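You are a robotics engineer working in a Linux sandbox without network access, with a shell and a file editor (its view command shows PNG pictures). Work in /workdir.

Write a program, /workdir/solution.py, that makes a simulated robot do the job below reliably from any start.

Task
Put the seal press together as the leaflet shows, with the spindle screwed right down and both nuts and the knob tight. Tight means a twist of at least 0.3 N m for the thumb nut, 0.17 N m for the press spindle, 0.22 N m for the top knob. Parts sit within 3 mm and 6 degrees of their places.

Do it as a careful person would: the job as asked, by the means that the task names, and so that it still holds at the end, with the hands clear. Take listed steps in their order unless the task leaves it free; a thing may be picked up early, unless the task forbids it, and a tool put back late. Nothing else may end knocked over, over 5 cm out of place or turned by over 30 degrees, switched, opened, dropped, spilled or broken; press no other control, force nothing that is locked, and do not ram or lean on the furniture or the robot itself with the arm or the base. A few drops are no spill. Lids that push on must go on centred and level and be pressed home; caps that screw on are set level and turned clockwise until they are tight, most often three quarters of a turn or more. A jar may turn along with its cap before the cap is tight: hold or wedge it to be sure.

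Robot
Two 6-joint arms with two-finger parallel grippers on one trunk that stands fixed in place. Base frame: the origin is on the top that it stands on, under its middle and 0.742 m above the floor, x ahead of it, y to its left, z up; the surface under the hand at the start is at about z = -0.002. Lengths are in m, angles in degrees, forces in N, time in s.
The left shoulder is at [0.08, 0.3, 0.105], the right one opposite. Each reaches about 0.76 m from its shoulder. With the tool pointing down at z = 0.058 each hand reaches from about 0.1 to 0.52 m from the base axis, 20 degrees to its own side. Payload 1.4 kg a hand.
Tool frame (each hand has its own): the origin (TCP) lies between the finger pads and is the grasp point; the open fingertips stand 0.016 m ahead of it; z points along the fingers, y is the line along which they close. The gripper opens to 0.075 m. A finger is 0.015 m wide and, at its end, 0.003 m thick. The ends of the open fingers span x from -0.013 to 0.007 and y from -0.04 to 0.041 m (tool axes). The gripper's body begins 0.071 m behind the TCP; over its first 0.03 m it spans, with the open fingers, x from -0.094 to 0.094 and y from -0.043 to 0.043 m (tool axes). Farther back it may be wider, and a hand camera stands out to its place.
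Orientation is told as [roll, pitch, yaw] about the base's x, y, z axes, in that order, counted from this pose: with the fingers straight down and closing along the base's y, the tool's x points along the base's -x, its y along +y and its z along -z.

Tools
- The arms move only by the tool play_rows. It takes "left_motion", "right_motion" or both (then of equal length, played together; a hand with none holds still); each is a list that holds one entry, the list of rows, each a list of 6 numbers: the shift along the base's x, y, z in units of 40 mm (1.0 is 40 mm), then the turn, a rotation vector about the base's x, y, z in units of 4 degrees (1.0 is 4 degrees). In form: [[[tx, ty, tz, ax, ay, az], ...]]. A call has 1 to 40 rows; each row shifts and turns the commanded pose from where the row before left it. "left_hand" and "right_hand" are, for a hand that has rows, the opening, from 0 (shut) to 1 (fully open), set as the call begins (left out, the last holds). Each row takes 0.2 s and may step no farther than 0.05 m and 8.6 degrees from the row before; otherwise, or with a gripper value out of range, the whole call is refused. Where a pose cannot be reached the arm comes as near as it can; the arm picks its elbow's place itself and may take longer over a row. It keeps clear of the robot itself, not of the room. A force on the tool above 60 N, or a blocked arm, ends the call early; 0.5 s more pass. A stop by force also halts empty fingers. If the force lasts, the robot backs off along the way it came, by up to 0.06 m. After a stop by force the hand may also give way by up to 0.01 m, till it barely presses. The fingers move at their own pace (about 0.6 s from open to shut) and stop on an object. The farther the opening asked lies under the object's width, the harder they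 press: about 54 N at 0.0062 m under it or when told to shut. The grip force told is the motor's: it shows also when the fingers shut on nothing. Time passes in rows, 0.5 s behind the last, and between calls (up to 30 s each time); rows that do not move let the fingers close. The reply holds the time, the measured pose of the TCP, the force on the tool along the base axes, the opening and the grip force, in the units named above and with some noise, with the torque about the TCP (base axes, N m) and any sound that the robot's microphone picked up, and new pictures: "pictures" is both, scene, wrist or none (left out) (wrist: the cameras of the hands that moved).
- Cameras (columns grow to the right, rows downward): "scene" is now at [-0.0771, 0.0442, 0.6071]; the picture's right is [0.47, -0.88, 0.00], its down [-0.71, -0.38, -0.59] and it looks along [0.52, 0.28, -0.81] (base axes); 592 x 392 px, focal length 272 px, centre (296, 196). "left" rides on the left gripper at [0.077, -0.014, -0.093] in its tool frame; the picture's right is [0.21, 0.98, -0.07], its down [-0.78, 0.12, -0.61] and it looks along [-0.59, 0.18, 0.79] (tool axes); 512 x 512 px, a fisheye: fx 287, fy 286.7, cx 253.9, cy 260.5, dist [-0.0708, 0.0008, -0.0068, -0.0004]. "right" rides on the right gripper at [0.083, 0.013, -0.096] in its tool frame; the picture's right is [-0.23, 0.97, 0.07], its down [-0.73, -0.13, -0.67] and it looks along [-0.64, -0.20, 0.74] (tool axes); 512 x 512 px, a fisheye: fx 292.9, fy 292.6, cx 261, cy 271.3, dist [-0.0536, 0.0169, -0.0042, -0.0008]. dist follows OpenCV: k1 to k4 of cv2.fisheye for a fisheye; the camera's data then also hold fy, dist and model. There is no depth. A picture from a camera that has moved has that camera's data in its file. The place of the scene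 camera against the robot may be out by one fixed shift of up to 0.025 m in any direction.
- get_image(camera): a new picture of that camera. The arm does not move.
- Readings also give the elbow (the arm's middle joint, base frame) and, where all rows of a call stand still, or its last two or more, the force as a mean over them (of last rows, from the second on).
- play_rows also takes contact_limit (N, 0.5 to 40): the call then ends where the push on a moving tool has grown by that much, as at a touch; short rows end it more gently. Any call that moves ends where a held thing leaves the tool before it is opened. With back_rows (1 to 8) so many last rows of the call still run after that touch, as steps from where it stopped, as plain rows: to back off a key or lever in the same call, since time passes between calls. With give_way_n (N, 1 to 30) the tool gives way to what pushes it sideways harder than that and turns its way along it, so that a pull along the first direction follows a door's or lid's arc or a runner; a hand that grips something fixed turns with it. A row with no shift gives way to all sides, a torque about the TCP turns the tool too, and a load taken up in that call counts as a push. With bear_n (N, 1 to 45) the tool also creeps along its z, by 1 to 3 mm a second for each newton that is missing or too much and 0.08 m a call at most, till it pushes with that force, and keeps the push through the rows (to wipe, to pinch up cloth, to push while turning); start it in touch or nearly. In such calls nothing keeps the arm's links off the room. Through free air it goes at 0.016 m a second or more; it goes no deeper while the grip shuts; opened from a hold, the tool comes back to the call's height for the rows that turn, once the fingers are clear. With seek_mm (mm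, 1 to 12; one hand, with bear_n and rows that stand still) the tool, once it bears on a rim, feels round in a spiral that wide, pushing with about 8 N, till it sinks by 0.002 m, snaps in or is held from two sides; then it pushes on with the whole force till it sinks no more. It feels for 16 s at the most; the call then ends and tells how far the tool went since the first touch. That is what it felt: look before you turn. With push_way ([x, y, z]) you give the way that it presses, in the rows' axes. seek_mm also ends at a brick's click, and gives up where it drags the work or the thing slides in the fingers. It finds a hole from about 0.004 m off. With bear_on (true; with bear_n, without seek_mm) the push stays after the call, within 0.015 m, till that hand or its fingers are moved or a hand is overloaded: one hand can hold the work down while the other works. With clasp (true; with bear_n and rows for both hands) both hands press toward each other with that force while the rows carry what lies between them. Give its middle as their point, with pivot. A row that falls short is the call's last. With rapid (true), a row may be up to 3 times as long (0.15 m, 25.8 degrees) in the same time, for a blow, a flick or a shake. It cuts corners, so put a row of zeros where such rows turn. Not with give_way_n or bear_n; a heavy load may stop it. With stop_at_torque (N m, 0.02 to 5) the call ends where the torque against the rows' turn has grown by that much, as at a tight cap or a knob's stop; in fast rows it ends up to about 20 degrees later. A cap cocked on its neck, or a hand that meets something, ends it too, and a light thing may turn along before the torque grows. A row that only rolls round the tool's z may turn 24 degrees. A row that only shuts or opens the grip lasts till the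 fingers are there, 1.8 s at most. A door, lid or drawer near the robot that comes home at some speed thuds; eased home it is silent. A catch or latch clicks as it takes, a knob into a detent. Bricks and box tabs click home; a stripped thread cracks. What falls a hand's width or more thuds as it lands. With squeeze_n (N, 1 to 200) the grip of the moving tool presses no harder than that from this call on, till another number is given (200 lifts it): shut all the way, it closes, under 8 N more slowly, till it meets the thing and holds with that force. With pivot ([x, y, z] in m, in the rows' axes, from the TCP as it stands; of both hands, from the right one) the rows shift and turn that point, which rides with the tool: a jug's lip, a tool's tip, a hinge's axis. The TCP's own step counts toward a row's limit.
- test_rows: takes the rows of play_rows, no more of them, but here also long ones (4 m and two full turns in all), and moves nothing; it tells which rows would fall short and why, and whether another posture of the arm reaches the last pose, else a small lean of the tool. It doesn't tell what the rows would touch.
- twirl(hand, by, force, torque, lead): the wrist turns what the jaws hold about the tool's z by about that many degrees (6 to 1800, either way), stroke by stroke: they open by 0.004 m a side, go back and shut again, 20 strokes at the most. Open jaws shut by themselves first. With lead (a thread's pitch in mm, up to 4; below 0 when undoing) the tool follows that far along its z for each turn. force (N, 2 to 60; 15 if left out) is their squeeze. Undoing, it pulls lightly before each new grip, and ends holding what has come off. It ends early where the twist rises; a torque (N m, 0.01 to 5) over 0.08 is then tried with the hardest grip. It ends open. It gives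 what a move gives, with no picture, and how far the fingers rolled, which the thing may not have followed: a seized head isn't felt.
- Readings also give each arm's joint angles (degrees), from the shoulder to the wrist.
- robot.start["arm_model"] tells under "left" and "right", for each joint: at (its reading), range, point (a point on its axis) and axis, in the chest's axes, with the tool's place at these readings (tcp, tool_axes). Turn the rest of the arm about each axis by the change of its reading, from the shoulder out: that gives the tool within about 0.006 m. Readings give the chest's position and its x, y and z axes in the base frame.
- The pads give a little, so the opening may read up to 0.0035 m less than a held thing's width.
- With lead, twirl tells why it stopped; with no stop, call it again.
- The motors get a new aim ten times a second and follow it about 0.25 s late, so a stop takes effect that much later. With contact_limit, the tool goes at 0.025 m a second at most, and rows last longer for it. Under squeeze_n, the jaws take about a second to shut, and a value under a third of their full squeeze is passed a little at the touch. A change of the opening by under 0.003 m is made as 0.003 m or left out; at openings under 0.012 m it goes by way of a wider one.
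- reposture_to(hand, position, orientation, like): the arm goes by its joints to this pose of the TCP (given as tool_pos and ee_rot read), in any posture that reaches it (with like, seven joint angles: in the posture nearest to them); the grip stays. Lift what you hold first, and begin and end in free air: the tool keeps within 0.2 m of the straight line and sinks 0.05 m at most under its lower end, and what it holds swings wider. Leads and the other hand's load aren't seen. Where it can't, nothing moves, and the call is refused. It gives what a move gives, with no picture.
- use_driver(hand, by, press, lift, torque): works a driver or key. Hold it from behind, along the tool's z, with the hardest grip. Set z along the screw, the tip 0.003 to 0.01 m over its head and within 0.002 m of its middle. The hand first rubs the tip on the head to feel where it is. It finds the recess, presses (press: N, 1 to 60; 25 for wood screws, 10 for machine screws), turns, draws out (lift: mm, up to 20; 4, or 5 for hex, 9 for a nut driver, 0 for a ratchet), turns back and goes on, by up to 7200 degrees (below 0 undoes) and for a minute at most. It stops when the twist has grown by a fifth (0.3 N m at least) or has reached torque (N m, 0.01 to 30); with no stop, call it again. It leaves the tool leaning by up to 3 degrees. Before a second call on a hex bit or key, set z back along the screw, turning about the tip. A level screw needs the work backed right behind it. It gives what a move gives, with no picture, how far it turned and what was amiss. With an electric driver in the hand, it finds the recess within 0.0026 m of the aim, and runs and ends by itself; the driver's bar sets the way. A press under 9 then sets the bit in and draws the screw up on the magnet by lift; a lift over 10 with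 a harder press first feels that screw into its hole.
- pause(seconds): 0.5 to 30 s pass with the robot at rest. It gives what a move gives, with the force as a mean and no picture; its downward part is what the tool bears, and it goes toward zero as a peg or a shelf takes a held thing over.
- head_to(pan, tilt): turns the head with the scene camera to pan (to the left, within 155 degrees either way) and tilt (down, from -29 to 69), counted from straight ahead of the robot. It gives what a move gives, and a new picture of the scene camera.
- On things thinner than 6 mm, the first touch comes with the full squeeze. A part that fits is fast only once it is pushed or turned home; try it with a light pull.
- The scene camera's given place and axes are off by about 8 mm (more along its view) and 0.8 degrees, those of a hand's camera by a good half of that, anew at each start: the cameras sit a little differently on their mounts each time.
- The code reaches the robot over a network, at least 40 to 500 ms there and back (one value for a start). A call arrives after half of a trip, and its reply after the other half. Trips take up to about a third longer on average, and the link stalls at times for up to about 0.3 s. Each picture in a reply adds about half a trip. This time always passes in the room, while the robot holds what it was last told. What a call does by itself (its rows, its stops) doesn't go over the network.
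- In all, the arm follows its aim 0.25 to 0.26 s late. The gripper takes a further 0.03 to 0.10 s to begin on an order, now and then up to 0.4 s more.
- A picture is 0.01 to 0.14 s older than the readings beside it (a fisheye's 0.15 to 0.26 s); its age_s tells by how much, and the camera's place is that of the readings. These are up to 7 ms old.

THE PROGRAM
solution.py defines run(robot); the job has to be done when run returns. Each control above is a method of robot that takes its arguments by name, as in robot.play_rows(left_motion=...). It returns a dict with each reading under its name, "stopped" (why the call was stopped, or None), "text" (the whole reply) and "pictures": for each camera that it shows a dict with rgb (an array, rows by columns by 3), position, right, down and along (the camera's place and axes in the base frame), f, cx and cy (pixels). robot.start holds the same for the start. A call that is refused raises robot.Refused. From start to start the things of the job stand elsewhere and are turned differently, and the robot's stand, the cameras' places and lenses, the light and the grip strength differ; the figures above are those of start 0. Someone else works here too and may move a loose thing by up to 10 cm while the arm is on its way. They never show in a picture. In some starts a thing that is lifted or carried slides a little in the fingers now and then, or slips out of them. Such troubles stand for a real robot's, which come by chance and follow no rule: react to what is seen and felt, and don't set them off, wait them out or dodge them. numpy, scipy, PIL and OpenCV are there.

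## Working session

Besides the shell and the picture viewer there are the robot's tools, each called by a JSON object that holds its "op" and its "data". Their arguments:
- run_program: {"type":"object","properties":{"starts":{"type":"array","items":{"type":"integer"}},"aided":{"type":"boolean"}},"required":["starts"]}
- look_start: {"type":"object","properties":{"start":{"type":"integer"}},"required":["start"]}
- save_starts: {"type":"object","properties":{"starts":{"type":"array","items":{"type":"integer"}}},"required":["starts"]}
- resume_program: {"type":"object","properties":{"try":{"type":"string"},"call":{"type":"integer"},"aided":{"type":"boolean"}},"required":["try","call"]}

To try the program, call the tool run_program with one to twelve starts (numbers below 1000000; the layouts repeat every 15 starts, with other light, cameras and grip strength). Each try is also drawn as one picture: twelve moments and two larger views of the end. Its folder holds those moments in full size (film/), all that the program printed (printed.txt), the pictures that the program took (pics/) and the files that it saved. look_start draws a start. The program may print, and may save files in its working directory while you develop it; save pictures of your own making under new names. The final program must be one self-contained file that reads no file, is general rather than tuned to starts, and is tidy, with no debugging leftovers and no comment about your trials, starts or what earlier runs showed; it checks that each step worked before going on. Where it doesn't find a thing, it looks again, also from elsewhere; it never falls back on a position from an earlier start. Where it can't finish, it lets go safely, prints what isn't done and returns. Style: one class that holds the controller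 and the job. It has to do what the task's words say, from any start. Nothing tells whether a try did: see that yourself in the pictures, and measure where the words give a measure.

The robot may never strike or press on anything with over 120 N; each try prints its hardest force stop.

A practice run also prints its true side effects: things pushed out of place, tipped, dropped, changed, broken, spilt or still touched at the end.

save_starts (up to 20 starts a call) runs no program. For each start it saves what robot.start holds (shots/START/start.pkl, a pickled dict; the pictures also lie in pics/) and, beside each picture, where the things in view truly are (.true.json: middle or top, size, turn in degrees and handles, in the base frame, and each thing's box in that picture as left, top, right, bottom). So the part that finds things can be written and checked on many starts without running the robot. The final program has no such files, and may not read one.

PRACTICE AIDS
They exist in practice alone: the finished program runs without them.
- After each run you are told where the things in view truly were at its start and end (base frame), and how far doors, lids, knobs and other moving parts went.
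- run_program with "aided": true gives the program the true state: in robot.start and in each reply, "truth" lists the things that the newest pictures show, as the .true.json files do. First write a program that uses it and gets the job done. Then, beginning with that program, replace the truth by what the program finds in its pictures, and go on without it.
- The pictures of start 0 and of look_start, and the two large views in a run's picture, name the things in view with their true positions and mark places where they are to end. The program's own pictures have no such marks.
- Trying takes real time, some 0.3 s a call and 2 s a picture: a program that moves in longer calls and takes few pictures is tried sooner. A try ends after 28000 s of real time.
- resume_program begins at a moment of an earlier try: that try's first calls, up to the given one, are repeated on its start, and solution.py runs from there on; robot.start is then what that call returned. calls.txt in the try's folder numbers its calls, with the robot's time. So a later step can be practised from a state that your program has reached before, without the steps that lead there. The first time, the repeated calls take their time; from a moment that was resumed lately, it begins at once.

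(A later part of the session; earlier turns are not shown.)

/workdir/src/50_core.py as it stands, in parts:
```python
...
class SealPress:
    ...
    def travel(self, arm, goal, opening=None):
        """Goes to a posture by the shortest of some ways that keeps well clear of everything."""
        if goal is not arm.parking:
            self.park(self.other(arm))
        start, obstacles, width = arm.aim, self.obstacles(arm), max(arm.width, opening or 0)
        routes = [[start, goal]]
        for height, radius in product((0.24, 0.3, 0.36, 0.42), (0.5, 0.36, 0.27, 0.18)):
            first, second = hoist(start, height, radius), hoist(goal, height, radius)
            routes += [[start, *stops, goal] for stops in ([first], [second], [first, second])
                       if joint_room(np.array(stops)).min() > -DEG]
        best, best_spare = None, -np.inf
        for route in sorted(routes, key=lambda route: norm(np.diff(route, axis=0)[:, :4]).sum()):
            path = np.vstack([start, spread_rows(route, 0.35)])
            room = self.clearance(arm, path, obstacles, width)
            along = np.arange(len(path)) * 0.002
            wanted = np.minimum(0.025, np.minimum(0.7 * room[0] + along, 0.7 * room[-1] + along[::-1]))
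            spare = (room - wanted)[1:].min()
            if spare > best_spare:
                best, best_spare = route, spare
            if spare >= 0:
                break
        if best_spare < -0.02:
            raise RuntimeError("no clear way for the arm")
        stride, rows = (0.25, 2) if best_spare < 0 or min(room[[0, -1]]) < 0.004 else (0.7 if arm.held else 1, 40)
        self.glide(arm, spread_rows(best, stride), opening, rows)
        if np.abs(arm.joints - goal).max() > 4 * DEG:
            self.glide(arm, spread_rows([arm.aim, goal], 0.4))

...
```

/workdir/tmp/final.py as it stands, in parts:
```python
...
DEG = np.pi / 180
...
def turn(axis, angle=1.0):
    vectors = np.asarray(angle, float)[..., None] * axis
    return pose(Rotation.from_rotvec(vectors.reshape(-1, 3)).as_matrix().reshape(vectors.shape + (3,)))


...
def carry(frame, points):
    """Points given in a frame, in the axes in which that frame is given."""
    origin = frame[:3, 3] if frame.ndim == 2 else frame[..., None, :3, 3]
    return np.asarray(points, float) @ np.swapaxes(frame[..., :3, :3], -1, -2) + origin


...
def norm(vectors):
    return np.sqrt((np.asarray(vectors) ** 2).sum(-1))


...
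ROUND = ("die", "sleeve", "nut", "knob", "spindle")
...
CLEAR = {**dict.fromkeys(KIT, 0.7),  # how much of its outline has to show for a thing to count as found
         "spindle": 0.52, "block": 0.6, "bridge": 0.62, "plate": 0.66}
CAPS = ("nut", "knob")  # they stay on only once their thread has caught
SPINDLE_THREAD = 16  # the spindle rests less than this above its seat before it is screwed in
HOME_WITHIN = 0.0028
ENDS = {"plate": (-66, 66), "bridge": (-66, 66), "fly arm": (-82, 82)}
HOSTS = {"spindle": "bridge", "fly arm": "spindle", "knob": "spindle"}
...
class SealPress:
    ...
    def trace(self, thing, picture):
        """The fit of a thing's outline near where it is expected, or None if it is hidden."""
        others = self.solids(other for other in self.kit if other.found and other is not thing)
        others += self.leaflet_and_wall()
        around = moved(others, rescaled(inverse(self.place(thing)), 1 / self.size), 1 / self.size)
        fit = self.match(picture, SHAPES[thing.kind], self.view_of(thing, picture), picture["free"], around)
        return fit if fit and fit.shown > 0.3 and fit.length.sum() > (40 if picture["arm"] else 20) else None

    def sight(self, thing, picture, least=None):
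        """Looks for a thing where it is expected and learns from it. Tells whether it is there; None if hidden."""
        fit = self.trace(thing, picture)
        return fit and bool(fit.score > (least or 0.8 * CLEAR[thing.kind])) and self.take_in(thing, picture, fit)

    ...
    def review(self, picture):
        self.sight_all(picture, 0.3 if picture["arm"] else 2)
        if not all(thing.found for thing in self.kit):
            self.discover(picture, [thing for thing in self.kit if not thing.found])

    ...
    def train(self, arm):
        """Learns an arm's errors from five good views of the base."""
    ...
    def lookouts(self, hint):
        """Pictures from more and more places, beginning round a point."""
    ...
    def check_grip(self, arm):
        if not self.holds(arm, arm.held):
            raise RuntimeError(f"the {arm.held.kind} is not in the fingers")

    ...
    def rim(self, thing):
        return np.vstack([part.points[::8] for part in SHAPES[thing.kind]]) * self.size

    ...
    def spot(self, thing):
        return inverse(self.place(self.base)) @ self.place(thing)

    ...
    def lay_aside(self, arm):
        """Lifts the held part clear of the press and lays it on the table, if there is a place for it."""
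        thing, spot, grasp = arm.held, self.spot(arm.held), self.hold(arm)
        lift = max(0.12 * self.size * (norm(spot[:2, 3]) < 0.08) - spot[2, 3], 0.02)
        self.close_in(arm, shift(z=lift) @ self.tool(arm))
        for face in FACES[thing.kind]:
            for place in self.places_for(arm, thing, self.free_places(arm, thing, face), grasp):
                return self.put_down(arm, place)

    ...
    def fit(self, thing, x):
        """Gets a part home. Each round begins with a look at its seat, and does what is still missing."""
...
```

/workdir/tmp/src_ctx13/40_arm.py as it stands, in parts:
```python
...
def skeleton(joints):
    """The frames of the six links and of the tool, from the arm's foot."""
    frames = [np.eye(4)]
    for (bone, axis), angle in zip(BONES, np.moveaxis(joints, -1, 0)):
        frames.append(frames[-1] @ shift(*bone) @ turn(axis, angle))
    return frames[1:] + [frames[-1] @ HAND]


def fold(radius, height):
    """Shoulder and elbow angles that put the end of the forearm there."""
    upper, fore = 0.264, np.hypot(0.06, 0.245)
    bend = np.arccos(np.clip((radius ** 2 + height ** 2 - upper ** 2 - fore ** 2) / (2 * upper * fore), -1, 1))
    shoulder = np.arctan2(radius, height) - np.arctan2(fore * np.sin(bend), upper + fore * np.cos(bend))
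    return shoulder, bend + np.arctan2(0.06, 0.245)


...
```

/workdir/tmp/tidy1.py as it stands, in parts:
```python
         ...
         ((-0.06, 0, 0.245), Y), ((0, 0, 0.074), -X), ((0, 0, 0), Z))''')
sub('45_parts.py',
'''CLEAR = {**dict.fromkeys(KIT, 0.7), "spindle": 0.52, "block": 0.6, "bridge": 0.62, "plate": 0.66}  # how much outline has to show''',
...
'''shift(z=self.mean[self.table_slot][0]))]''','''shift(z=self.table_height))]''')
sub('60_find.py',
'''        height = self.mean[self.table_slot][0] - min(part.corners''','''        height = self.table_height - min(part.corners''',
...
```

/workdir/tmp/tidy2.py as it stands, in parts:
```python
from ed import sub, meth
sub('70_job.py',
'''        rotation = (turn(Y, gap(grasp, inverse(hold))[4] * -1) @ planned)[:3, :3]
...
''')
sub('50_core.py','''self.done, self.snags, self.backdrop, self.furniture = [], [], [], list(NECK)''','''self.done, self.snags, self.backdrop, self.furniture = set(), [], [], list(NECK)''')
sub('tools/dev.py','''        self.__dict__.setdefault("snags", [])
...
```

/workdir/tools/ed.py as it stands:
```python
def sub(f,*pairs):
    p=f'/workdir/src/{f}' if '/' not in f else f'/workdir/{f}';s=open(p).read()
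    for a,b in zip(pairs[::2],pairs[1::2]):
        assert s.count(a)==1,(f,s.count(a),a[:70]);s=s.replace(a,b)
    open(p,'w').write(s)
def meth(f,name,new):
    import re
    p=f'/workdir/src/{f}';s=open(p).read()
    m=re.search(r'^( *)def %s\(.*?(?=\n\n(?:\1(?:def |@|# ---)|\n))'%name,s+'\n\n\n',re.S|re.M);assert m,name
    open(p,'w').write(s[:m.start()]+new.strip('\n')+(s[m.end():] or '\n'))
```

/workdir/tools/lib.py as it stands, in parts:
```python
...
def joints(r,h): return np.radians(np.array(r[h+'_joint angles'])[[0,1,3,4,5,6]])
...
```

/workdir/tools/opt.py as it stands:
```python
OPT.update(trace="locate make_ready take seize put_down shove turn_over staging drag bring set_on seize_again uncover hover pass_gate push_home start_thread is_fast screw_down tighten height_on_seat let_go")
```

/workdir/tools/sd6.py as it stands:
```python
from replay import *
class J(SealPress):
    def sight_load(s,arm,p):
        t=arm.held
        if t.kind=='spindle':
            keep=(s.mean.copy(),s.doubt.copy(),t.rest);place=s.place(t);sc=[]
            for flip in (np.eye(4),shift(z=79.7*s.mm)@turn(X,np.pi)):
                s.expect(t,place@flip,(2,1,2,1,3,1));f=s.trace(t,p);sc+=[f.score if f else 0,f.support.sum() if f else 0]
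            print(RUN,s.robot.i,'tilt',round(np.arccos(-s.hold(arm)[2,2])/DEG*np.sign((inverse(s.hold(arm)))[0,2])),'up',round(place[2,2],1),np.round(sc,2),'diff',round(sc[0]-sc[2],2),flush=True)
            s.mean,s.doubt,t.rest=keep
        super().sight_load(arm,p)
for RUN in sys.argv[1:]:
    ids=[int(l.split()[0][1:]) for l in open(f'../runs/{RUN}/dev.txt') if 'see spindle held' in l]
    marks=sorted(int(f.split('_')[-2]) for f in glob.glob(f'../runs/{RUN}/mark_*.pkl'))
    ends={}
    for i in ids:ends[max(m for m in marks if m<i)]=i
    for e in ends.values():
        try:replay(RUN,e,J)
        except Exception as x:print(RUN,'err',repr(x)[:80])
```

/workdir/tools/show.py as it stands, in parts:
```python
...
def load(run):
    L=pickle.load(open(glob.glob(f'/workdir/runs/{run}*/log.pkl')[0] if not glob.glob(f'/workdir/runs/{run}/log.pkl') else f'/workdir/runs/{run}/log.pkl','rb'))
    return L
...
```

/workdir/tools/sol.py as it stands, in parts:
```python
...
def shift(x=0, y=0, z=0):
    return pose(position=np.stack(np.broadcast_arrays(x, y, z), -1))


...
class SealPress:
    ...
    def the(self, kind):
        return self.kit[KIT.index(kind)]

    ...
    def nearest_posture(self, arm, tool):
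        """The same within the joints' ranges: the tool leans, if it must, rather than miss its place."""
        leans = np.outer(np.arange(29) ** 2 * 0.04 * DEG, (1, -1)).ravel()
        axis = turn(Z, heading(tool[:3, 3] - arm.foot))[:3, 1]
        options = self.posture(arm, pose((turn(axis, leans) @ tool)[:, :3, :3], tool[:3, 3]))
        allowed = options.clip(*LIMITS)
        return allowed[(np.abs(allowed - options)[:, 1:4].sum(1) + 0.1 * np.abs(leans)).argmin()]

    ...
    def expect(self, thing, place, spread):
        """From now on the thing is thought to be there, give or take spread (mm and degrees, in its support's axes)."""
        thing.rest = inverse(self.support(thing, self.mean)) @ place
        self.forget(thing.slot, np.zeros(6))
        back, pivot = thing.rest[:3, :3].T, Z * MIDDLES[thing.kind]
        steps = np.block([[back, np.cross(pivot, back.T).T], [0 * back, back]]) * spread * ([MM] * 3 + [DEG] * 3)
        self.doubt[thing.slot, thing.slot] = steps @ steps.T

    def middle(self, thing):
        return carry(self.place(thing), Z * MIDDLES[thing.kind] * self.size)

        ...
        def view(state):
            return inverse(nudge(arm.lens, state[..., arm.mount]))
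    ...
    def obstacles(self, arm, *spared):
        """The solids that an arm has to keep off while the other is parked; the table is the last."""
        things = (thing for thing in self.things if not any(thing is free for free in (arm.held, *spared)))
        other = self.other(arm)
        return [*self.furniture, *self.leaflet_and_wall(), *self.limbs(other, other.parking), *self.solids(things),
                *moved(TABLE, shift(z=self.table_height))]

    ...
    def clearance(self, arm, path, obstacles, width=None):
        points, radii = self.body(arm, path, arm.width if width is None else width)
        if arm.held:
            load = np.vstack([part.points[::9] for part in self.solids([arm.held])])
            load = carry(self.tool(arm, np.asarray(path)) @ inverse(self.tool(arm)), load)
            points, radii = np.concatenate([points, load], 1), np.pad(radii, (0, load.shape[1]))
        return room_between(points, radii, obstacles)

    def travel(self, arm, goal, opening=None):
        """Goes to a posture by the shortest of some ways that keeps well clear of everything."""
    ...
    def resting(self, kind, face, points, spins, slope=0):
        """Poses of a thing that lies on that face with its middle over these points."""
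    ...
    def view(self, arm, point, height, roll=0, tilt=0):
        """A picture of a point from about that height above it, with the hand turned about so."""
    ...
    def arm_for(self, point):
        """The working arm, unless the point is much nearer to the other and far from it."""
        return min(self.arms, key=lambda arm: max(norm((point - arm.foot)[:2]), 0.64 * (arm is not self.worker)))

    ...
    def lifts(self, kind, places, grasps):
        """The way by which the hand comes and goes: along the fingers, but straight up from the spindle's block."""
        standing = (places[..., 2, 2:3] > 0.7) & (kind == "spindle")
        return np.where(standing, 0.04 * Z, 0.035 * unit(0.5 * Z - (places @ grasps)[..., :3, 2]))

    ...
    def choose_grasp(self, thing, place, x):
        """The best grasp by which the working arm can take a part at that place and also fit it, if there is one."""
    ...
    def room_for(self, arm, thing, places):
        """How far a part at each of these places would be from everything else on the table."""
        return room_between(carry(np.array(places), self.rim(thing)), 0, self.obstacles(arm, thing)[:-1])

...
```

```bash
cd /workdir/tools && export OMP_NUM_THREADS=1 OPENBLAS_NUM_THREADS=1; (timeout 550 python3 sd6.py 046_start116 046_start119 046_start121 046_start129 046_start131 046_start128 043_start102 043_start103 043_start104 043_start106 > ../tmp/sd6a.txt 2>&1 &  timeout 550 python3 sd6.py 046_start132 046_start133 046_start134 046_start136 046_start130 046_start135 043_start107 043_start108 043_start112 043_start114 > ../tmp/sd6b.txt 2>&1; wait); cat ../tmp/sd6[ab].txt | sed 's/_start/:/' | tr -s ' '
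```

```text
046:116 676 tilt -120 up 0.0 [ 0.58 152.4 0.8 201.61] diff -0.21
046:116 725 tilt 90 up -0.0 [ 0.75 225.56 0.54 169.07] diff 0.21
046:116 754 tilt 112 up 0.0 [ 0.7 209.5 0.5 151.24] diff 0.19
046:116 757 tilt 112 up 1.0 [ 0.77 231.65 0.43 134.61] diff 0.34
046:116 759 tilt 112 up 1.0 [ 0.76 230.74 0.48 145.16] diff 0.29
046:116 761 tilt 112 up 1.0 [ 0.77 230.88 0.42 136.27] diff 0.35
046:119 659 tilt -90 up 0.0 [ 0.63 186.3 0.37 115.18] diff 0.26
046:119 681 tilt -135 up 0.0 [ 0.77 183.19 0.65 155.61] diff 0.12
046:119 683 tilt -135 up 1.0 [ 0.83 205.88 0.67 171.2 ] diff 0.16
046:119 685 tilt -135 up 1.0 [ 0.82 207.58 0.68 170.82] diff 0.14
046:119 687 tilt -136 up 1.0 [ 0.82 200.66 0.67 169.07] diff 0.15
046:121 726 tilt -105 up 0.0 [ 0.61 184.7 0.36 113.43] diff 0.25
046:121 774 tilt -135 up 0.0 [ 0.74 185.92 0.63 175.85] diff 0.11
046:121 776 tilt -135 up 1.0 [ 0.76 193.15 0.64 180.96] diff 0.13
046:121 778 tilt -135 up 1.0 [ 0.69 175.27 0.64 180.18] diff 0.05
046:121 780 tilt -135 up 1.0 [ 0.73 191.89 0.65 176.47] diff 0.09
046:129 521 tilt -90 up 0.0 [ 0.77 230.33 0.43 128.98] diff 0.34
046:129 544 tilt -135 up -0.0 [ 0.66 150.92 0.58 130.25] diff 0.08
046:129 546 tilt -135 up 1.0 [ 0.67 152.03 0.6 124.71] diff 0.07
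046:129 548 tilt -135 up 1.0 [ 0.72 167.1 0.65 158.68] diff 0.06
046:129 550 tilt -135 up 1.0 [ 0.68 158.33 0.61 137.53] diff 0.06
046:131 728 tilt 59 up -0.1 [ 0.71 214.82 0.53 144.5 ] diff 0.19
046:131 797 tilt 120 up 0.0 [ 0.57 168. 0.49 185.69] diff 0.08
046:131 847 tilt 128 up 1.0 [ 0.52 172.37 0.38 121.76] diff 0.14
046:131 849 tilt 128 up 1.0 [ 0.56 177.29 0.37 118.5 ] diff 0.19
046:131 851 tilt 118 up 1.0 [ 0.72 231.71 0.43 142.78] diff 0.29
046:128 466 tilt 165 up 1.0 [ 0.75 243.6 0.55 173.58] diff 0.19
046:128 468 tilt 165 up 1.0 [ 0.79 259.12 0.57 180.77] diff 0.22
046:128 470 tilt 166 up 1.0 [ 0.76 249.4 0.53 172.93] diff 0.23
046:128 472 tilt 166 up 1.0 [ 0.8 259.31 0.56 183.67] diff 0.24
043:102 510 tilt -135 up 0.0 [ 0.69 154.64 0.57 134.96] diff 0.12
043:102 512 tilt -135 up 1.0 [ 0.75 168.57 0.72 165.15] diff 0.04
043:102 514 tilt -135 up 1.0 [ 0.73 163.51 0.7 163.18] diff 0.04
043:103 525 tilt 98 up 0.0 [ 0.72 237.11 0.42 142.08] diff 0.3
043:103 574 tilt 113 up 0.0 [ 0.71 224.89 0.47 158.79] diff 0.24
043:103 620 tilt 113 up 1.0 [ 0.77 246.57 0.4 146.42] diff 0.37
043:103 622 tilt 112 up 1.0 [ 0.78 246.85 0.43 147.69] diff 0.36
043:103 624 tilt 112 up 1.0 [ 0.76 242.16 0.46 159.94] diff 0.3
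043:104 595 tilt -105 up 0.1 [ 0.74 192.48 0.45 143.12] diff 0.29
043:104 620 tilt -135 up 0.0 [ 0.78 189.37 0.65 156.4 ] diff 0.14
043:104 622 tilt -135 up 1.0 [ 0.79 186.92 0.68 167.98] diff 0.12
043:104 624 tilt -135 up 1.0 [ 0.8 186.76 0.69 169.91] diff 0.12
043:104 626 tilt -135 up 1.0 [ 0.8 187.21 0.7 174.31] diff 0.1
043:106 691 tilt -105 up 0.0 [ 0.67 224.22 0.43 146.66] diff 0.24
043:106 746 tilt -135 up 0.1 [ 0.67 181.67 0.57 168.32] diff 0.09
043:106 748 tilt -135 up 1.0 [ 0.77 204.78 0.72 197.96] diff 0.05
043:106 750 tilt -135 up 1.0 [ 0.76 202.55 0.72 191.11] diff 0.04
046:132 539 tilt -135 up 0.1 [ 0.81 179.4 0.65 145.22] diff 0.16
046:132 541 tilt -135 up 1.0 [ 0.82 177.65 0.7 150.82] diff 0.11
046:132 543 tilt -135 up 1.0 [ 0.76 165.71 0.72 168.61] diff 0.04
046:132 545 tilt -135 up 1.0 [ 0.75 164.86 0.7 171.15] diff 0.06
046:133 502 tilt 98 up 0.0 [ 0.71 217.2 0.37 125.67] diff 0.34
046:133 527 tilt 120 up 0.0 [ 0.74 235.64 0.51 168.21] diff 0.24
046:133 570 tilt 120 up 1.0 [ 0.74 232.84 0.44 151.89] diff 0.3
046:133 572 tilt 120 up 1.0 [ 0.78 245.07 0.44 158.56] diff 0.34
046:134 724 tilt -90 up 0.0 [ 0.77 223.47 0.33 137.1 ] diff 0.44
046:134 746 tilt -135 up 0.0 [ 0.74 165.54 0.57 140.69] diff 0.16
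046:134 748 tilt -135 up 1.0 [ 0.75 181.84 0.71 182.32] diff 0.04
046:134 750 tilt -135 up 1.0 [ 0.75 185.17 0.7 180.29] diff 0.06
046:134 752 tilt -135 up 1.0 [ 0.75 182.5 0.69 185.84] diff 0.06
046:134 765 tilt -135 up 1.0 [ 0.76 185.24 0.7 181.39] diff 0.06
046:134 796 tilt -135 up 1.0 [ 0.77 189.53 0.69 181.56] diff 0.08
046:136 785 tilt -105 up 0.0 [ 0.63 210.64 0.4 137.4 ] diff 0.24
046:136 835 tilt -135 up 0.0 [ 0.7 185.9 0.57 151.45] diff 0.13
046:136 837 tilt -135 up 1.0 [ 0.76 202.84 0.7 196.21] diff 0.06
046:136 839 tilt -135 up 1.0 [ 0.74 197.49 0.7 196.54] diff 0.04
046:136 841 tilt -135 up 1.0 [ 0.75 201.02 0.71 195.59] diff 0.04
046:130 502 tilt -180 up 1.0 [ 0.84 249.35 0.52 150.28] diff 0.33
046:130 504 tilt -179 up 1.0 [ 0.81 238.29 0.44 123.14] diff 0.36
046:130 506 tilt -179 up 1.0 [ 0.82 243.93 0.44 117.52] diff 0.38
046:130 508 tilt -179 up 1.0 [ 0.8 236.03 0.42 122.11] diff 0.38
046:135 558 tilt 172 up 1.0 [ 0.77 221.1 0.52 161.92] diff 0.25
046:135 560 tilt 173 up 1.0 [ 0.8 228.68 0.56 165.13] diff 0.24
046:135 562 tilt 173 up 1.0 [ 0.8 231.3 0.55 164.2 ] diff 0.25
046:135 564 tilt 173 up 1.0 [ 0.81 232.04 0.49 166.34] diff 0.32
043:107 495 tilt -82 up -0.0 [ 0.73 219.77 0.41 125.23] diff 0.32
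043:107 516 tilt -135 up 0.0 [ 0.63 164.42 0.57 137.85] diff 0.06
043:107 519 tilt -135 up 1.0 [ 0.86 200.6 0.71 162.62] diff 0.15
043:107 521 tilt -135 up 1.0 [ 0.83 193.9 0.69 162.32] diff 0.14
043:107 523 tilt -135 up 1.0 [ 0.84 195.78 0.7 161.22] diff 0.14
043:108 507 tilt -135 up 0.0 [ 0.88 222.88 0.65 162.42] diff 0.23
043:108 509 tilt -135 up 1.0 [ 0.85 203.94 0.66 175.97] diff 0.19
043:108 511 tilt -135 up 1.0 [ 0.84 202.94 0.68 174.88] diff 0.15
043:108 513 tilt -134 up 1.0 [ 0.84 204.14 0.66 170.28] diff 0.18
043:108 523 tilt -134 up 1.0 [ 0.83 200.62 0.67 171.82] diff 0.16
043:112 717 tilt 75 up -0.0 [ 0.76 256.75 0.61 190.8 ] diff 0.15
043:112 779 tilt 113 up 0.0 [ 0.74 235.94 0.51 173.06] diff 0.23
043:112 782 tilt 113 up 1.0 [ 0.76 243.31 0.39 145.96] diff 0.37
043:112 784 tilt 113 up 1.0 [ 0.78 251.65 0.41 155.04] diff 0.37
043:114 573 tilt -90 up 0.0 [ 0.78 252.25 0.35 139.97] diff 0.43
043:114 596 tilt -120 up 0.0 [ 0.63 179.55 0.46 144.88] diff 0.17
043:114 598 tilt -120 up 1.0 [ 0.69 185.77 0.59 173.47] diff 0.11
043:114 600 tilt -120 up 1.0 [ 0.7 195.9 0.58 194.16] diff 0.12
043:114 602 tilt -120 up 1.0 [ 0.68 192.29 0.58 172.44] diff 0.11
```

```bash
cd /workdir && grep -l "no clear way" runs/0[34]*/printed.txt; grep -h "TROUBLE" runs/04[2-6]*/dev.txt | sed 's/^[^!]*!!! TROUBLE //' | cut -c1-150 | sort | uniq -c | sort -rn | head -30; cat runs/045_start121/printed.txt | head -30; cat src/40_arm.py
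```

```text
runs/045_start121/printed.txt
      3 the fly arm is not where it was @ fit>prepare>make_ready>take>seize>reach_for
      3 the die is not where it was @ fit>take>seize>reach_for
      2 the right arm stopped in row 1 (right hand): the held thing left the tool; the commanded pose is now the measured one @ fit>bring>travel>glide
      2 the right arm met something @ fit>prepare>make_ready>turn_over>move_by>glide
      2 the nut is not where it was @ fit>take>seize>reach_for
      2 the fly arm is not where it was @ fit>prepare>make_ready>turn_over>reach_for
      2 the fingers met something at the sleeve @ fit>take>seize>reach_for
      1 the sleeve is not where it was @ fit>take>seize>reach_for
      1 the sleeve is not in the fingers @ fit>set_on>push_home>sink><genexpr>>lower>check_grip
      1 the sleeve does not go on @ fit>set_on>pass_gate
      1 the right arm stopped in row 9 (right hand): the held thing left the tool; the commanded pose is now the measured one @ fit>bring>travel>glide
      1 the right arm stopped in row 5 (right hand): the held thing left the tool; the commanded pose is now the measured one @ fit>set_on>pass_gate>hover>set
      1 the right arm stopped in row 4 (right hand): the held thing left the tool; the commanded pose is now the measured one @ fit>take>move_by>glide
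      1 the right arm stopped in row 17 (right hand): the held thing left the tool; the commanded pose is now the measured one @ fit>bring>travel>glide
      1 the right arm stopped in row 12 (right hand): the held thing left the tool; the commanded pose is now the measured one @ fit>bring>travel>glide
      1 the plate sits badly in the fingers @ fit>take>sight_load
      1 the nut sits badly in the fingers @ fit>set_on>start_thread>hover>inspect>sight_load
      1 the nut is not where it was @ fit>prepare>make_ready>take>seize>reach_for
      1 the nut does not catch its thread @ fit>set_on>start_thread
      1 the left arm stopped in row 7 (left hand): the held thing left the tool; the commanded pose is now the measured one @ fit>bring>travel>glide
      1 the left arm stopped in row 6 (left hand): the held thing left the tool; the commanded pose is now the measured one @ fit>bring>travel>glide
      1 the left arm stopped in row 4 (left hand): the held thing left the tool; the commanded pose is now the measured one @ fit>take>move_by>glide
      1 the left arm stopped in row 4 (left hand): the held thing left the tool; the commanded pose is now the measured one @ fit>prepare>make_ready>put_down>
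      1 the left arm met something @ fit>set_on>start_thread>hover>settle>glide
      1 the fly arm is not in the fingers @ fit>prepare>make_ready>take>sight_load>check_grip
      1 the fingers met something at the spindle @ fit>prepare>make_ready>take>seize>reach_for
      1 the fingers met something at the nut @ fit>take>seize>reach_for
Trouble: the die is not where it was.
Trouble: no clear way for the arm.
Trouble: no clear way for the arm.
Trouble: no clear way for the arm.
Trouble: no clear way for the arm.
Trouble: no clear way for the arm.
Trouble: no clear way for the arm.
Trouble: the right arm met something.
Trouble: the fingers met something at the die.
Trouble: the right arm stopped in row 2 (right hand): the held thing left the tool; the commanded pose is now the measured one.
The seal press is put together.


# ---------------------------------------------------------------- the arms

BONES = (((0, 0, 0), Z), ((0.02, 0, 0), Y), ((0, 0, 0.264), Y),  # for each joint: the way to it, and its axis
         ((-0.06, 0, 0.245), Y), ((0, 0, 0.074), -X), ((0, 0, 0), Z))
HAND = shift(0.044, 0, 0.1663)
LIMITS = np.array([[-145, -85, 30, -86, -85, -115], [145, 115, 160, 86, 85, 115]]) * DEG
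HOME = np.array([0, 24.8, 73, 82.2, 0, 0]) * DEG
PARKING = np.array([30, -35, 115, 84, 0, 0]) * DEG
MASSES = ((1, 1.2, (0, 0, 0.13)), (2, 0.85, (-0.03, 0, 0.12)), (3, 0.8, (0, 0, 0.066)), (5, 0.5, (0, 0, 0.076)))
DEAD_BAND = np.array([0.17, 0.29, 0.16, 0.52, 0.47, 0.58]) * DEG  # how far a joint trails its aim
PLAY = np.array([0.11, 0.05, 0.02, 0.04, 0.04, 0.04]) * DEG  # the share of that which the readings don't show
FULL_OPENING = 0.075
BLOCKED = 19  # a force that the joints' friction can't explain
FORK = 0.013  # the opening for pushing a part
STEEPEST = 47 * DEG  # how far the hand may lean where it grips on the table
PALM = [box("finger", 100, 92, -100, -65, -44)]
LIMBS = {1: [box("robot", 76, 90, -35, 300, spacing=20)], 2: [box("robot", 76, 80, -35, 280, -60, spacing=20)],
         3: [box("robot", 130, 76, -30, 110, -25, spacing=20)],
         6: [box("robot", 200, 130, -160, -45, 3, spacing=20), box("robot", 66, 110, -45, 16, -26, spacing=20)]}
NECK = [lathe("robot", [(58, -20), (58, 25)], sides=12), lathe("robot", [(36, 0), (36, 110)], sides=12),
        *moved([lathe("robot", [(26, 0), (26, 450)], sides=12)], shift(z=0.08) @ turn(Y, -19 * DEG))]
TABLE = [box("table", 3000, 3000, -200, 0, spacing=500)]


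def beads(start, end, count, radius):
    return np.c_[np.linspace(start, end, count), np.full(count, radius)] * MM


ARM_BEADS = {1: beads((0, 0, 130), (0, 0, 264), 3, 42), 2: beads((-60, 0, 0), (-60, 0, 245), 6, 38),
             3: beads((-55, 0, 70), (0, 0, 70), 2, 42), 5: beads((0, 0, 25), (0, 0, 60), 2, 36)}
HAND_BEADS = np.vstack([*(beads((-84, y, -64), (-8, y, -79), 4, 14) for y in (-34, -11, 11, 34)),
                        beads((15, 0, -100), (60, 0, -100), 3, 12)])
FINGER_BEADS = np.vstack([beads((5, 1.5, 13), (5, 2, -12), 6, 1.5), beads((-4, 1.5, 13), (-26, 2, -12), 7, 1.5),
                          beads((4, 3, 2), (4, 5, -12), 3, 2.5), beads((-12, 3, 2), (-25, 5, -12), 3, 2.5),
                          *(beads((x, y, -20), (far, out, -56), 5, 4) for x, far in ((2, 2), (-14, -31), (-30, -64))
                            for y, out in ((5, 8), (7, 21)))])


def skeleton(joints):
    """The frames of the six links and of the tool, from the arm's foot."""
    frames = [np.eye(4)]
    for (bone, axis), angle in zip(BONES, np.moveaxis(joints, -1, 0)):
        frames.append(frames[-1] @ shift(*bone) @ turn(axis, angle))
    return frames[1:] + [frames[-1] @ HAND]


def fold(radius, height):
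    """Shoulder and elbow angles that put the end of the forearm there."""
    upper, fore = 0.264, np.hypot(0.06, 0.245)
    bend = np.arccos(np.clip((radius ** 2 + height ** 2 - upper ** 2 - fore ** 2) / (2 * upper * fore), -1, 1))
    shoulder = np.arctan2(radius, height) - np.arctan2(fore * np.sin(bend), upper + fore * np.cos(bend))
    return shoulder, bend + np.arctan2(0.06, 0.245)


def solve_joints(tool):
    wrist = (tool @ inverse(HAND))[..., :3, 3]
    swing = heading(wrist)
    axes = turn(Z, -swing) @ tool
    pitch = np.arctan2(axes[..., 0, 2], axes[..., 2, 2]) % (2 * np.pi)
    lean, roll = np.arcsin(np.clip(axes[..., 1, 2], -1, 1)), np.arctan2(axes[..., 1, 0], axes[..., 1, 1])
    shoulder, elbow = fold(norm(wrist[..., :2]) - 0.02 - 0.074 * np.sin(pitch), wrist[..., 2] - 0.074 * np.cos(pitch))
    return np.stack([swing, shoulder, elbow, pitch - shoulder - elbow, lean, roll], -1)


def joint_room(joints):
    return np.minimum(joints - LIMITS[0], LIMITS[1] - joints).min(-1)


def weight_torques(joints):
    frames, torques = skeleton(joints), np.zeros(np.shape(joints))
    for link, mass, centre in MASSES:
        centre = (frames[link] @ shift(*centre))[..., :3, 3]
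        for joint in range(1, min(link, 4) + 1):
            lever, axis = centre - frames[joint][..., :3, 3], frames[joint][..., :3, :3] @ BONES[joint][1]
            torques[..., joint] += 9.81 * mass * (lever[..., 0] * axis[..., 1] - lever[..., 1] * axis[..., 0])
    return torques


def hoist(joints, height, radius):
    """The posture with the end of the forearm at least that high and at most that far out."""
    radius_now, _, height_now = skeleton(joints * [0, 1, 1, 1, 1, 1])[3][:3, 3]
    shoulder, elbow = fold(min(radius_now, radius) - 0.02, max(height_now, height))
    return np.array([joints[0], shoulder, elbow, min(joints[1:4].sum() - shoulder - elbow, 80 * DEG), *joints[4:]])


def spread_rows(corners, stride=1.0):
    """Postures, one for each row, along straight lines of the joints; they begin and end gently."""
    fine = np.vstack([np.linspace(start, end, 12) for start, end in zip(corners, corners[1:])])
    tools = skeleton(fine)[-1]
    steps = gap(tools[:-1], tools[1:])
    effort = np.r_[0, np.cumsum(np.maximum(norm(steps[:, :3]) / 0.046, norm(steps[:, 3:]) / (7.5 * DEG)))]
    count = int(effort[-1] / stride + min(2.4, 1 + 2 * effort[-1]))
    speed = np.minimum(np.minimum(np.arange(count), np.arange(count)[::-1]) * 0.4 + 0.45, 1)
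    marks = np.cumsum(speed) / speed.sum() * effort[-1]
    return np.stack([np.interp(marks, effort, column) for column in fine.T], -1)


def room_between(points, radii, solids, enough=0.04):
    """For each set of beads, its distance from the nearest solid."""
    room = np.full(points.shape[:-1], enough)
    radii = np.broadcast_to(radii, room.shape)
    low, high = points.min((0, 1)) - enough - radii.max(), points.max((0, 1)) + enough + radii.max()
    for part in solids:
        if (part.corners.max(0) > low).all() and (part.corners.min(0) < high).all():
            near = ((points - part.middle) ** 2) @ np.ones(3) < (part.radius + radii + enough) ** 2
            outside = (points[near] @ part.planes[:, :3].T + part.planes[:, 3]).max(1)
            room[near] = np.minimum(room[near], outside - radii[near])
    return room.min(1)
```

```bash
cd /workdir/tools && export OMP_NUM_THREADS=1 OPENBLAS_NUM_THREADS=1; cat > tv1.py <<'E'
from sol import *
class J(SealPress):
    def glide(s,arm,path,opening=None,rows=40):
        s.slow=rows==2
        s.minroom=s.clearance(arm,np.array(path),s.obstacles(arm),max(arm.width,opening or 0)).min()
        arm.joints=arm.aim=path[-1]
        if opening:arm.width=opening
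    def look(s,arm):return None
run=sys.argv[1]
f=sorted(glob.glob(f'../runs/{run}/mark_*.pkl'))[0]
j=J.__new__(J);j.__dict__.update(pickle.load(open(f,'rb'))[1])
die=j.the('die');print(j.worker.hand,j.middle(die),j.middle(j.base))
for x in np.arange(-0.04,0.2,0.04):
    line=''
    for y in np.arange(0.48,-0.5,-0.04):
        P=j.resting('die',0,np.array([[x,y,0]]),0)[0]
        if j.room_for(j.worker,die,[P])[0]<0.0:line+='  ##';continue
        j.expect(die,P,np.zeros(6))
        for a in j.arms:a.joints=a.aim=a.parking
        out=''
        def tr(fn):
            try:fn();return 'x' if j.minroom<0 else 's' if j.slow else '.'
            except RuntimeError as e:return 'W' if 'clear way' in str(e) else 'L'
        arm=j.arm_for(j.middle(die))
        out+=tr(lambda:j.view(arm,j.middle(die),0.09))
        g=j.choose_grasp(die,P,0)
        if g is None:out+='-'
        else:
            lift=j.lifts('die',P,g)
            out+=tr(lambda:j.travel(j.worker,j.nearest_posture(j.worker,shift(*lift)@P@g),0.054))
        out+=tr(lambda:j.view(j.worker,j.middle(j.base),0.16))
        line+=' '+out
    print(f'{x:5.2f}',line,flush=True)
E
timeout 550 python3 tv1.py 046_start121
```

```text
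right [0.08 0.16 0.02] [ 0.39 -0.16 -0.  ]
-0.04  .-. .-. .-. .-. L-. s-. s-s sWs sss L.. LW.  ##  ##  ## ss. ..s s.s s.s ... Ls. L.. ... ... ... ...
 0.00  .-. .-. .-. .-.  ##  ## s-s .-. .s. .W.  ##  ##  ##  ##  ## sss ... ... .-.  ##  ## .-. ... ... ...
 0.04  .-. .-.  ##  ##  ##  ##  ##  ## .s. .W. .s.  ##  ##  ## ... ... ...  ##  ##  ##  ##  ##  ## ... ...
 0.08  .-. .-.  ##  ##  ##  ##  ##  ## ... ... .ss ...  ## ... ... ... ...  ##  ##  ##  ##  ##  ## ... ...
 0.12  .-. .-. .-. .-.  ##  ## .-. ... .ss ... ... ... ... ... ... ... ... ... .ss  ##  ## .-. ... ... ...
 0.16  .-. .-. .-. .-. .-. .-. .ss ... ...  ## ... ...  ## ... ... ... ... ... ... ... ... ... ... ... ...
```

```bash
cd /workdir/tools && export OMP_NUM_THREADS=1 OPENBLAS_NUM_THREADS=1; rm -rf ../tmp/src_ctx14; cp -r ../src ../tmp/src_ctx14; python3 - <<'E'
from ed import *
sub('50_core.py','''        for height, radius in product((0.24, 0.3, 0.36, 0.42), (0.5, 0.36, 0.27, 0.18)):
            first, second = hoist(start, height, radius), hoist(goal, height, radius)
''','''        swings = (np.pi, 70 * DEG) if max(abs(start[0]), abs(goal[0])) > 70 * DEG else (np.pi,)  # round the neck
        for limits in product((0.24, 0.3, 0.36, 0.42), (0.5, 0.36, 0.27, 0.18), swings):
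            first, second = hoist(start, *limits), hoist(goal, *limits)
''')
meth('40_arm.py','hoist','''
def hoist(joints, height, radius, swing):
    """The posture with the end of the forearm at least that high, and at most that far out and round."""
    radius_now, _, height_now = skeleton(joints * [0, 1, 1, 1, 1, 1])[3][:3, 3]
    shoulder, elbow = fold(min(radius_now, radius) - 0.02, max(height_now, height))
    wrist = min(joints[1:4].sum() - shoulder - elbow, 80 * DEG)
    return np.array([np.clip(joints[0], -swing, swing), shoulder, elbow, wrist, *joints[4:]])
''')
E
cd .. && ./build.sh && cd tools && timeout 550 python3 tv1.py 046_start121
```

```text
right [0.08 0.16 0.02] [ 0.39 -0.16 -0.  ]
-0.04  .-. .-. .-. .-. L-. .-. .-. .ss .ss L.. LW.  ##  ##  ## ss. ..s s.s s.s ... Ls. L.. ... ... ... ...
 0.00  .-. .-. .-. .-.  ##  ## .-. .-. ... ...  ##  ##  ##  ##  ## sss ... ... .-.  ##  ## .-. ... ... ...
 0.04  .-. .-.  ##  ##  ##  ##  ##  ## ... ... ...  ##  ##  ## ... ... ...  ##  ##  ##  ##  ##  ## ... ...
 0.08  .-. .-.  ##  ##  ##  ##  ##  ## ... ... .ss ...  ## ... ... ... ...  ##  ##  ##  ##  ##  ## ... ...
 0.12  .-. .-. .-. .-.  ##  ## .-. ... .ss ... ... ... ... ... ... ... ... ... .ss  ##  ## .-. ... ... ...
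 0.16  .-. .-. .-. .-. .-. .-. .ss ... ...  ## ... ...  ## ... ... ... ... ... ... ... ... ... ... ... ...
```

```bash
cd /workdir/tools && python3 - <<'E'
from ed import *
meth('70_job.py','sight_load','''
    def likeness(self, thing, place, spread, picture):
        """Expects a thing at that place, and tells how much of its outline shows there."""
        self.expect(thing, place, spread)
        return fit.score if (fit := self.trace(thing, picture)) else 0

    def sight_load(self, arm, picture):
        """Finds how the part sits in the fingers, also if it has slid or was taken end for end."""
        self.check_grip(arm)
        thing, place = arm.held, self.place(arm.held)
        steady = (0.7, 0.7, 0.7, 0.5, 0.5 if thing.kind in ROUND else 1.5, 0.5)
        jolted, slid = (2, 1, 2, 1, 3, 1), (8, 1, 8, 1, 9, 1)
        if thing.kind == "spindle":
            turned = place @ shift(z=2 * SPINDLE_DRUM * self.mm) @ turn(X, np.pi)
            if 0 < self.likeness(thing, place, jolted, picture) < self.likeness(thing, turned, jolted, picture) - 0.03:
                raise RuntimeError("the spindle is held end for end")
        for spread, least in ((steady, 0.55), (jolted, 0.86), (slid, 0.86 if thing.kind in CAPS else 0.64),
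                              (steady, 0.55 * CLEAR[thing.kind])):
            self.expect(thing, place, spread)
            if self.sight(thing, picture, least) is not False:
                return
        raise RuntimeError(f"the {thing.kind} sits badly in the fingers")
''')
sub('45_parts.py','HOME_WITHIN = 0.0028\n','SPINDLE_DRUM = 39.85  # the middle of its drum, which looks the same from both ends\nHOME_WITHIN = 0.0028\n')
sub('70_job.py','''        lift = max(0.12 * self.size * (norm(spot[:2, 3]) < 0.08) - spot[2, 3], 0.02)
''','''        lift = max(0.12 * self.size * (norm(spot[:2, 3]) < 0.08) - carry(spot, self.rim(thing))[:, 2].min(), 0.02)
''')
meth('60_find.py','locate','''
    def revisit(self, thing, roll):
        """Looks from close by where a part ought to lie, and tells whether it lies just as it was last seen."""
        place, known, thing.found = self.place(thing), thing.found, False
        arm = self.arm_for(self.middle(thing))
        self.train(arm)
        picture = self.view(arm, self.middle(thing), 0.09, roll)
        self.review(picture)
        if not thing.found and thing.rest is not None:
            thing.found = bool(self.sight(thing, picture, CLEAR[thing.kind]))
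        return known and thing.found and (norm((self.place(thing) - place)[:3, 2:].T) < (0.4, 0.04)).all()

    def locate(self, thing):
        """Finds a loose part, and looks at it till two pictures in a row agree on how it lies."""
        pictures = self.lookouts(self.middle(self.base if thing.rest is None else thing) * [1, 1, 0])
        for attempt in range(24):
            if thing.found or attempt == 0 and thing.rest is not None:
                with suppress(RuntimeError):
                    if self.revisit(thing, (0, 50, -50)[attempt % 3] * DEG):
                        return
            if not thing.found and (picture := next(pictures, None)):
                for other in self.kit:
                    if attempt and (other is thing or (thing.kind, other.kind) == ("spindle", "block")):
                        other.found, other.rest = False, None
                self.review(picture)
        raise RuntimeError(f"the {thing.kind} is not to be found")
''')
E
cd .. && ./build.sh && awk 'length>120' tmp/final.py; diff -r tmp/src_ctx14 src | head -120; cd tools;  ./r.sh 046_start134 120 156 "see " 230
```

```text
diff -r tmp/src_ctx14/40_arm.py src/40_arm.py
81,82c81,82
< def hoist(joints, height, radius):
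<     """The posture with the end of the forearm at least that high and at most that far out."""
---
> def hoist(joints, height, radius, swing):
>     """The posture with the end of the forearm at least that high, and at most that far out and round."""
85c85,86
<     return np.array([joints[0], shoulder, elbow, min(joints[1:4].sum() - shoulder - elbow, 80 * DEG), *joints[4:]])
---
>     wrist = min(joints[1:4].sum() - shoulder - elbow, 80 * DEG)
>     return np.array([np.clip(joints[0], -swing, swing), shoulder, elbow, wrist, *joints[4:]])
diff -r tmp/src_ctx14/45_parts.py src/45_parts.py
31a32
> SPINDLE_DRUM = 39.85  # the middle of its drum, which looks the same from both ends
diff -r tmp/src_ctx14/50_core.py src/50_core.py
356,357c356,358
<         for height, radius in product((0.24, 0.3, 0.36, 0.42), (0.5, 0.36, 0.27, 0.18)):
<             first, second = hoist(start, height, radius), hoist(goal, height, radius)
---
>         swings = (np.pi, 70 * DEG) if max(abs(start[0]), abs(goal[0])) > 70 * DEG else (np.pi,)  # round the neck
>         for limits in product((0.24, 0.3, 0.36, 0.42), (0.5, 0.36, 0.27, 0.18), swings):
>             first, second = hoist(start, *limits), hoist(goal, *limits)
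diff -r tmp/src_ctx14/60_find.py src/60_find.py
196a197,207
>     def revisit(self, thing, roll):
>         """Looks from close by where a part ought to lie, and tells whether it lies just as it was last seen."""
>         place, known, thing.found = self.place(thing), thing.found, False
>         arm = self.arm_for(self.middle(thing))
>         self.train(arm)
>         picture = self.view(arm, self.middle(thing), 0.09, roll)
>         self.review(picture)
>         if not thing.found and thing.rest is not None:
>             thing.found = bool(self.sight(thing, picture, CLEAR[thing.kind]))
>         return known and thing.found and (norm((self.place(thing) - place)[:3, 2:].T) < (0.4, 0.04)).all()
> 
198c209
<         """Finds a loose part, and looks at it from close by till two pictures in a row agree on how it lies."""
---
>         """Finds a loose part, and looks at it till two pictures in a row agree on how it lies."""
202,210c213,215
<                 place, known, thing.found = self.place(thing), thing.found, False
<                 arm = self.arm_for(self.middle(thing))
<                 self.train(arm)
<                 picture = self.view(arm, self.middle(thing), 0.09, (0, 50, -50)[attempt % 3] * DEG)
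<                 self.review(picture)
<                 if not thing.found and thing.rest is not None:
<                     thing.found = bool(self.sight(thing, picture, CLEAR[thing.kind]))
<                 if known and thing.found and (norm((self.place(thing) - place)[:3, 2:].T) < (0.4, 0.04)).all():
<                     return
---
>                 with suppress(RuntimeError):
>                     if self.revisit(thing, (0, 50, -50)[attempt % 3] * DEG):
>                         return
diff -r tmp/src_ctx14/70_job.py src/70_job.py
131a132,136
>     def likeness(self, thing, place, spread, picture):
>         """Expects a thing at that place, and tells how much of its outline shows there."""
>         self.expect(thing, place, spread)
>         return fit.score if (fit := self.trace(thing, picture)) else 0
> 
133c138
<         """Finds how the part sits in the fingers, also if it has slid."""
---
>         """Finds how the part sits in the fingers, also if it has slid or was taken end for end."""
137a143,146
>         if thing.kind == "spindle":
>             turned = place @ shift(z=2 * SPINDLE_DRUM * self.mm) @ turn(X, np.pi)
>             if 0 < self.likeness(thing, place, jolted, picture) < self.likeness(thing, turned, jolted, picture) - 0.03:
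>                 raise RuntimeError("the spindle is held end for end")
675c684
<         lift = max(0.12 * self.size * (norm(spot[:2, 3]) < 0.08) - spot[2, 3], 0.02)
---
>         lift = max(0.12 * self.size * (norm(spot[:2, 3]) < 0.08) - carry(spot, self.rim(thing))[:, 2].min(), 0.02)
[122 213s] < push_home None w 24.0 F [1.0 -0.2 6.6] M [-0.04 0.02 0.04] tcp [266.4 107.7 56.1] part [-62. 1.1 23.5] tilt [-0.5 -0.2] yaw -29.6 [0.264 0.111 0.033] yaw 98.0 tilt 1
[122 213s] > let_go left True 0.0300
[124 216s] < let_go None w 35.9 F [-0.7 0.1 -1.4] M [-0.03 0.02 -0.02] tcp [269.6 107.8 84.]
[124 216s] < set_on None w 35.9 F [-0.7 0.1 -1.4] M [-0.03 0.02 -0.02] tcp [269.6 107.8 84.] [0.264 0.111 0.033] yaw 97.0 tilt 0
[124 216s] > height_on_seat sleeve -62
[126 219s] < height_on_seat -0.0004 w 74.8 F [1.8 -2.3 -0.2] M [0.07 0.0 0.0] tcp [262.5 110. 95.6] [0.264 0.111 0.033] yaw 97.0 tilt 0
[126 219s] === MARK sleeve cpu 29 wall 273
[126 219s] k 1.0029 table [-3.42] base [311.33 150.88 -4.12] 41.94
[126 219s] left off [0.12 -0.27 -0.19 4.8 1.4 -1.33] shift [18.92 -2.64 -1.31] give [0.06 0.13 0.37 1.4] play [-0.06 -0. -0.04 -0.02 0.02 0.06] mount [0.48 0.7 3.13 0.23 -0.31 -0.61]
[126 219s] > height_on_seat sleeve 62
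[126 219s] < height_on_seat None w 74.8 F [1.8 -2.3 -0.2] M [0.07 0.0 0.0] tcp [262.5 110. 95.6] [0.069 -0.088 0.011] yaw -91.0 tilt 0
[126 219s] > make_ready sleeve 62
[126 219s] > locate sleeve
[128 226s] FOUND sleeve True face 0 sc 0.99 col 0.62 len 236 chi 3 [71. -93. 23.] err [1.8 -4.9 4.2] true [0.069 -0.088 0.011] yaw -91.0 tilt 0
[128 226s] < locate None w 74.8 F [-0.5 5.3 -2.3] M [0.0 -0.04 -0.01] tcp [70.4 -97.6 111.5] [0.069 -0.088 0.011] yaw -91.0 tilt 0
[128 226s] < make_ready [0. 0. 33.1] w 74.8 F [-0.5 5.3 -2.3] M [0.0 -0.04 -0.01] tcp [70.4 -97.6 111.5] [0.069 -0.088 0.011] yaw -91.0 tilt 0
[128 226s] > take left sleeve [0. 0. 33.1]
[128 226s] > seize left sleeve [0. 0. 33.1]
[129 234s] TEXT ['left hand out of reach approached as far as the arm can: row 15 (row 15: the arm would meet the other arm; short by 0.044 m and 5.0 degrees)']
[130 235s] TEXT ['left hand out of reach approached as far as the arm can: row 1 (row 1: the arm would meet the other arm; short by 0.007 m and 1.0 degrees)']
[131 237s] TEXT ['left hand out of reach approached as far as the arm can: row 3 (row 3: the arm would meet the other arm; short by 0.004 m and 1.0 degrees)']
[133 240s] TEXT ['left hand out of reach approached as far as the arm can: row 4 (row 4: the arm would meet the other arm; short by 0.004 m and 1.0 degrees)']
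[135 242s] TEXT ['left hand out of reach approached as far as the arm can: row 1 (row 1: the arm would meet the other arm; short by 0.004 m and 1.0 degrees)']
[137 245s] TEXT ['left hand out of reach approached as far as the arm can: row 2 (row 2: the arm would meet the other arm; short by 0.005 m and 0.0 degrees)']
[138 246s] TEXT ['left hand out of reach approached as far as the arm can: row 1 (row 1: the arm would meet the other arm; short by 0.005 m and 1.0 degrees)']
[139 247s] TEXT ['left hand out of reach approached as far as the arm can: row 1 (row 1: the arm would meet the other arm; short by 0.007 m and 1.0 degrees)']
[140 249s] TEXT ['left hand out of reach approached as far as the arm can: row 1 (row 1: the arm would meet the other arm; short by 0.005 m and 1.0 degrees)']
[141 250s] TEXT ['left hand out of reach approached as far as the arm can: row 1 (row 1: the arm would meet the other arm; short by 0.005 m and 1.0 degrees)']
[142 251s] TEXT ['left hand out of reach approached as far as the arm can: row 1 (row 1: the arm would meet the other arm; short by 0.006 m and 1.0 degrees)']
[143 252s] TEXT ['left hand out of reach approached as far as the arm can: row 1 (row 1: the arm would meet the other arm; short by 0.006 m and 1.0 degrees)']
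[144 253s] TEXT ['left hand out of reach approached as far as the arm can: row 1 (row 1: the arm would meet the other arm; short by 0.006 m and 1.0 degrees)']
[145 254s] TEXT ['left hand out of reach approached as far as the arm can: row 1 (row 1: the arm would meet the other arm; short by 0.006 m and 1.0 degrees)']
[146 255s] TEXT ['left hand out of reach approached as far as the arm can: row 1 (row 1: the arm would meet the other arm; short by 0.006 m and 1.0 degrees)']
[147 257s] TEXT ['left hand out of reach approached as far as the arm can: row 1 (row 1: the arm would meet the other arm; short by 0.006 m and 1.0 degrees)']
[148 258s] TEXT ['left hand out of reach approached as far as the arm can: row 1 (row 1: the arm would meet the other arm; short by 0.006 m and 1.0 degrees)']
[149 259s] TEXT ['left hand out of reach approached as far as the arm can: row 1 (row 1: the arm would meet the other arm; short by 0.005 m and 1.0 degrees)']
[150 260s] TEXT ['left hand out of reach approached as far as the arm can: row 1 (row 1: the arm would meet the other arm; short by 0.006 m and 1.0 degrees)']
[151 261s] TEXT ['left hand out of reach approached as far as the arm can: row 1 (row 1: the arm would meet the other arm; short by 0.006 m and 1.0 degrees)']
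[152 262s] !!! TROUBLE the fingers met something at the sleeve @ fit>take>seize>reach_for
[152 262s] === MARK recovered cpu 34 wall 311
[152 262s] > height_on_seat sleeve 62
[152 262s] < height_on_seat None w 38.9 F [-0.6 4.1 -1.8] M [-0.05 0.02 0.01] tcp [70.7 -100.6 197.3] [0.069 -0.088 0.011] yaw -91.0 tilt 0
[152 262s] > make_ready sleeve 62
[152 262s] > locate sleeve
[153 264s] TEXT ['left hand out of reach approached as far as the arm can: row 1 (row 1: the arm would meet the other arm; short by 0.005 m and 3.0 degrees)']
[154 265s] TEXT ['left hand out of reach approached as far as the arm can: row 2 (row 2: the arm would meet the other arm; short by 0.003 m and 2.0 degrees)']
[155 266s] FOUND sleeve True face 0 sc 0.96 col 0.75 len 157 chi 1 [70. -93. 22.] err [1.3 -5. 3.1] true [0.069 -0.088 0.011] yaw -91.0 tilt 0
[155 266s] < locate None w 74.8 F [0.5 -2.2 2.7] M [-0.01 -0.02 0.0] tcp [71.1 -100. 195.8] [0.069 -0.088 0.011] yaw -91.0 tilt 0
[155 266s] < make_ready [-0. 0. 33.1] w 74.8 F [0.5 -2.2 2.7] M [-0.01 -0.02 0.0] tcp [71.1 -100. 195.8] [0.069 -0.088 0.011] yaw -91.0 tilt 0
[155 266s] > take left sleeve [-0. 0. 33.1]
[155 266s] > seize left sleeve [-0. 0. 33.1]
```

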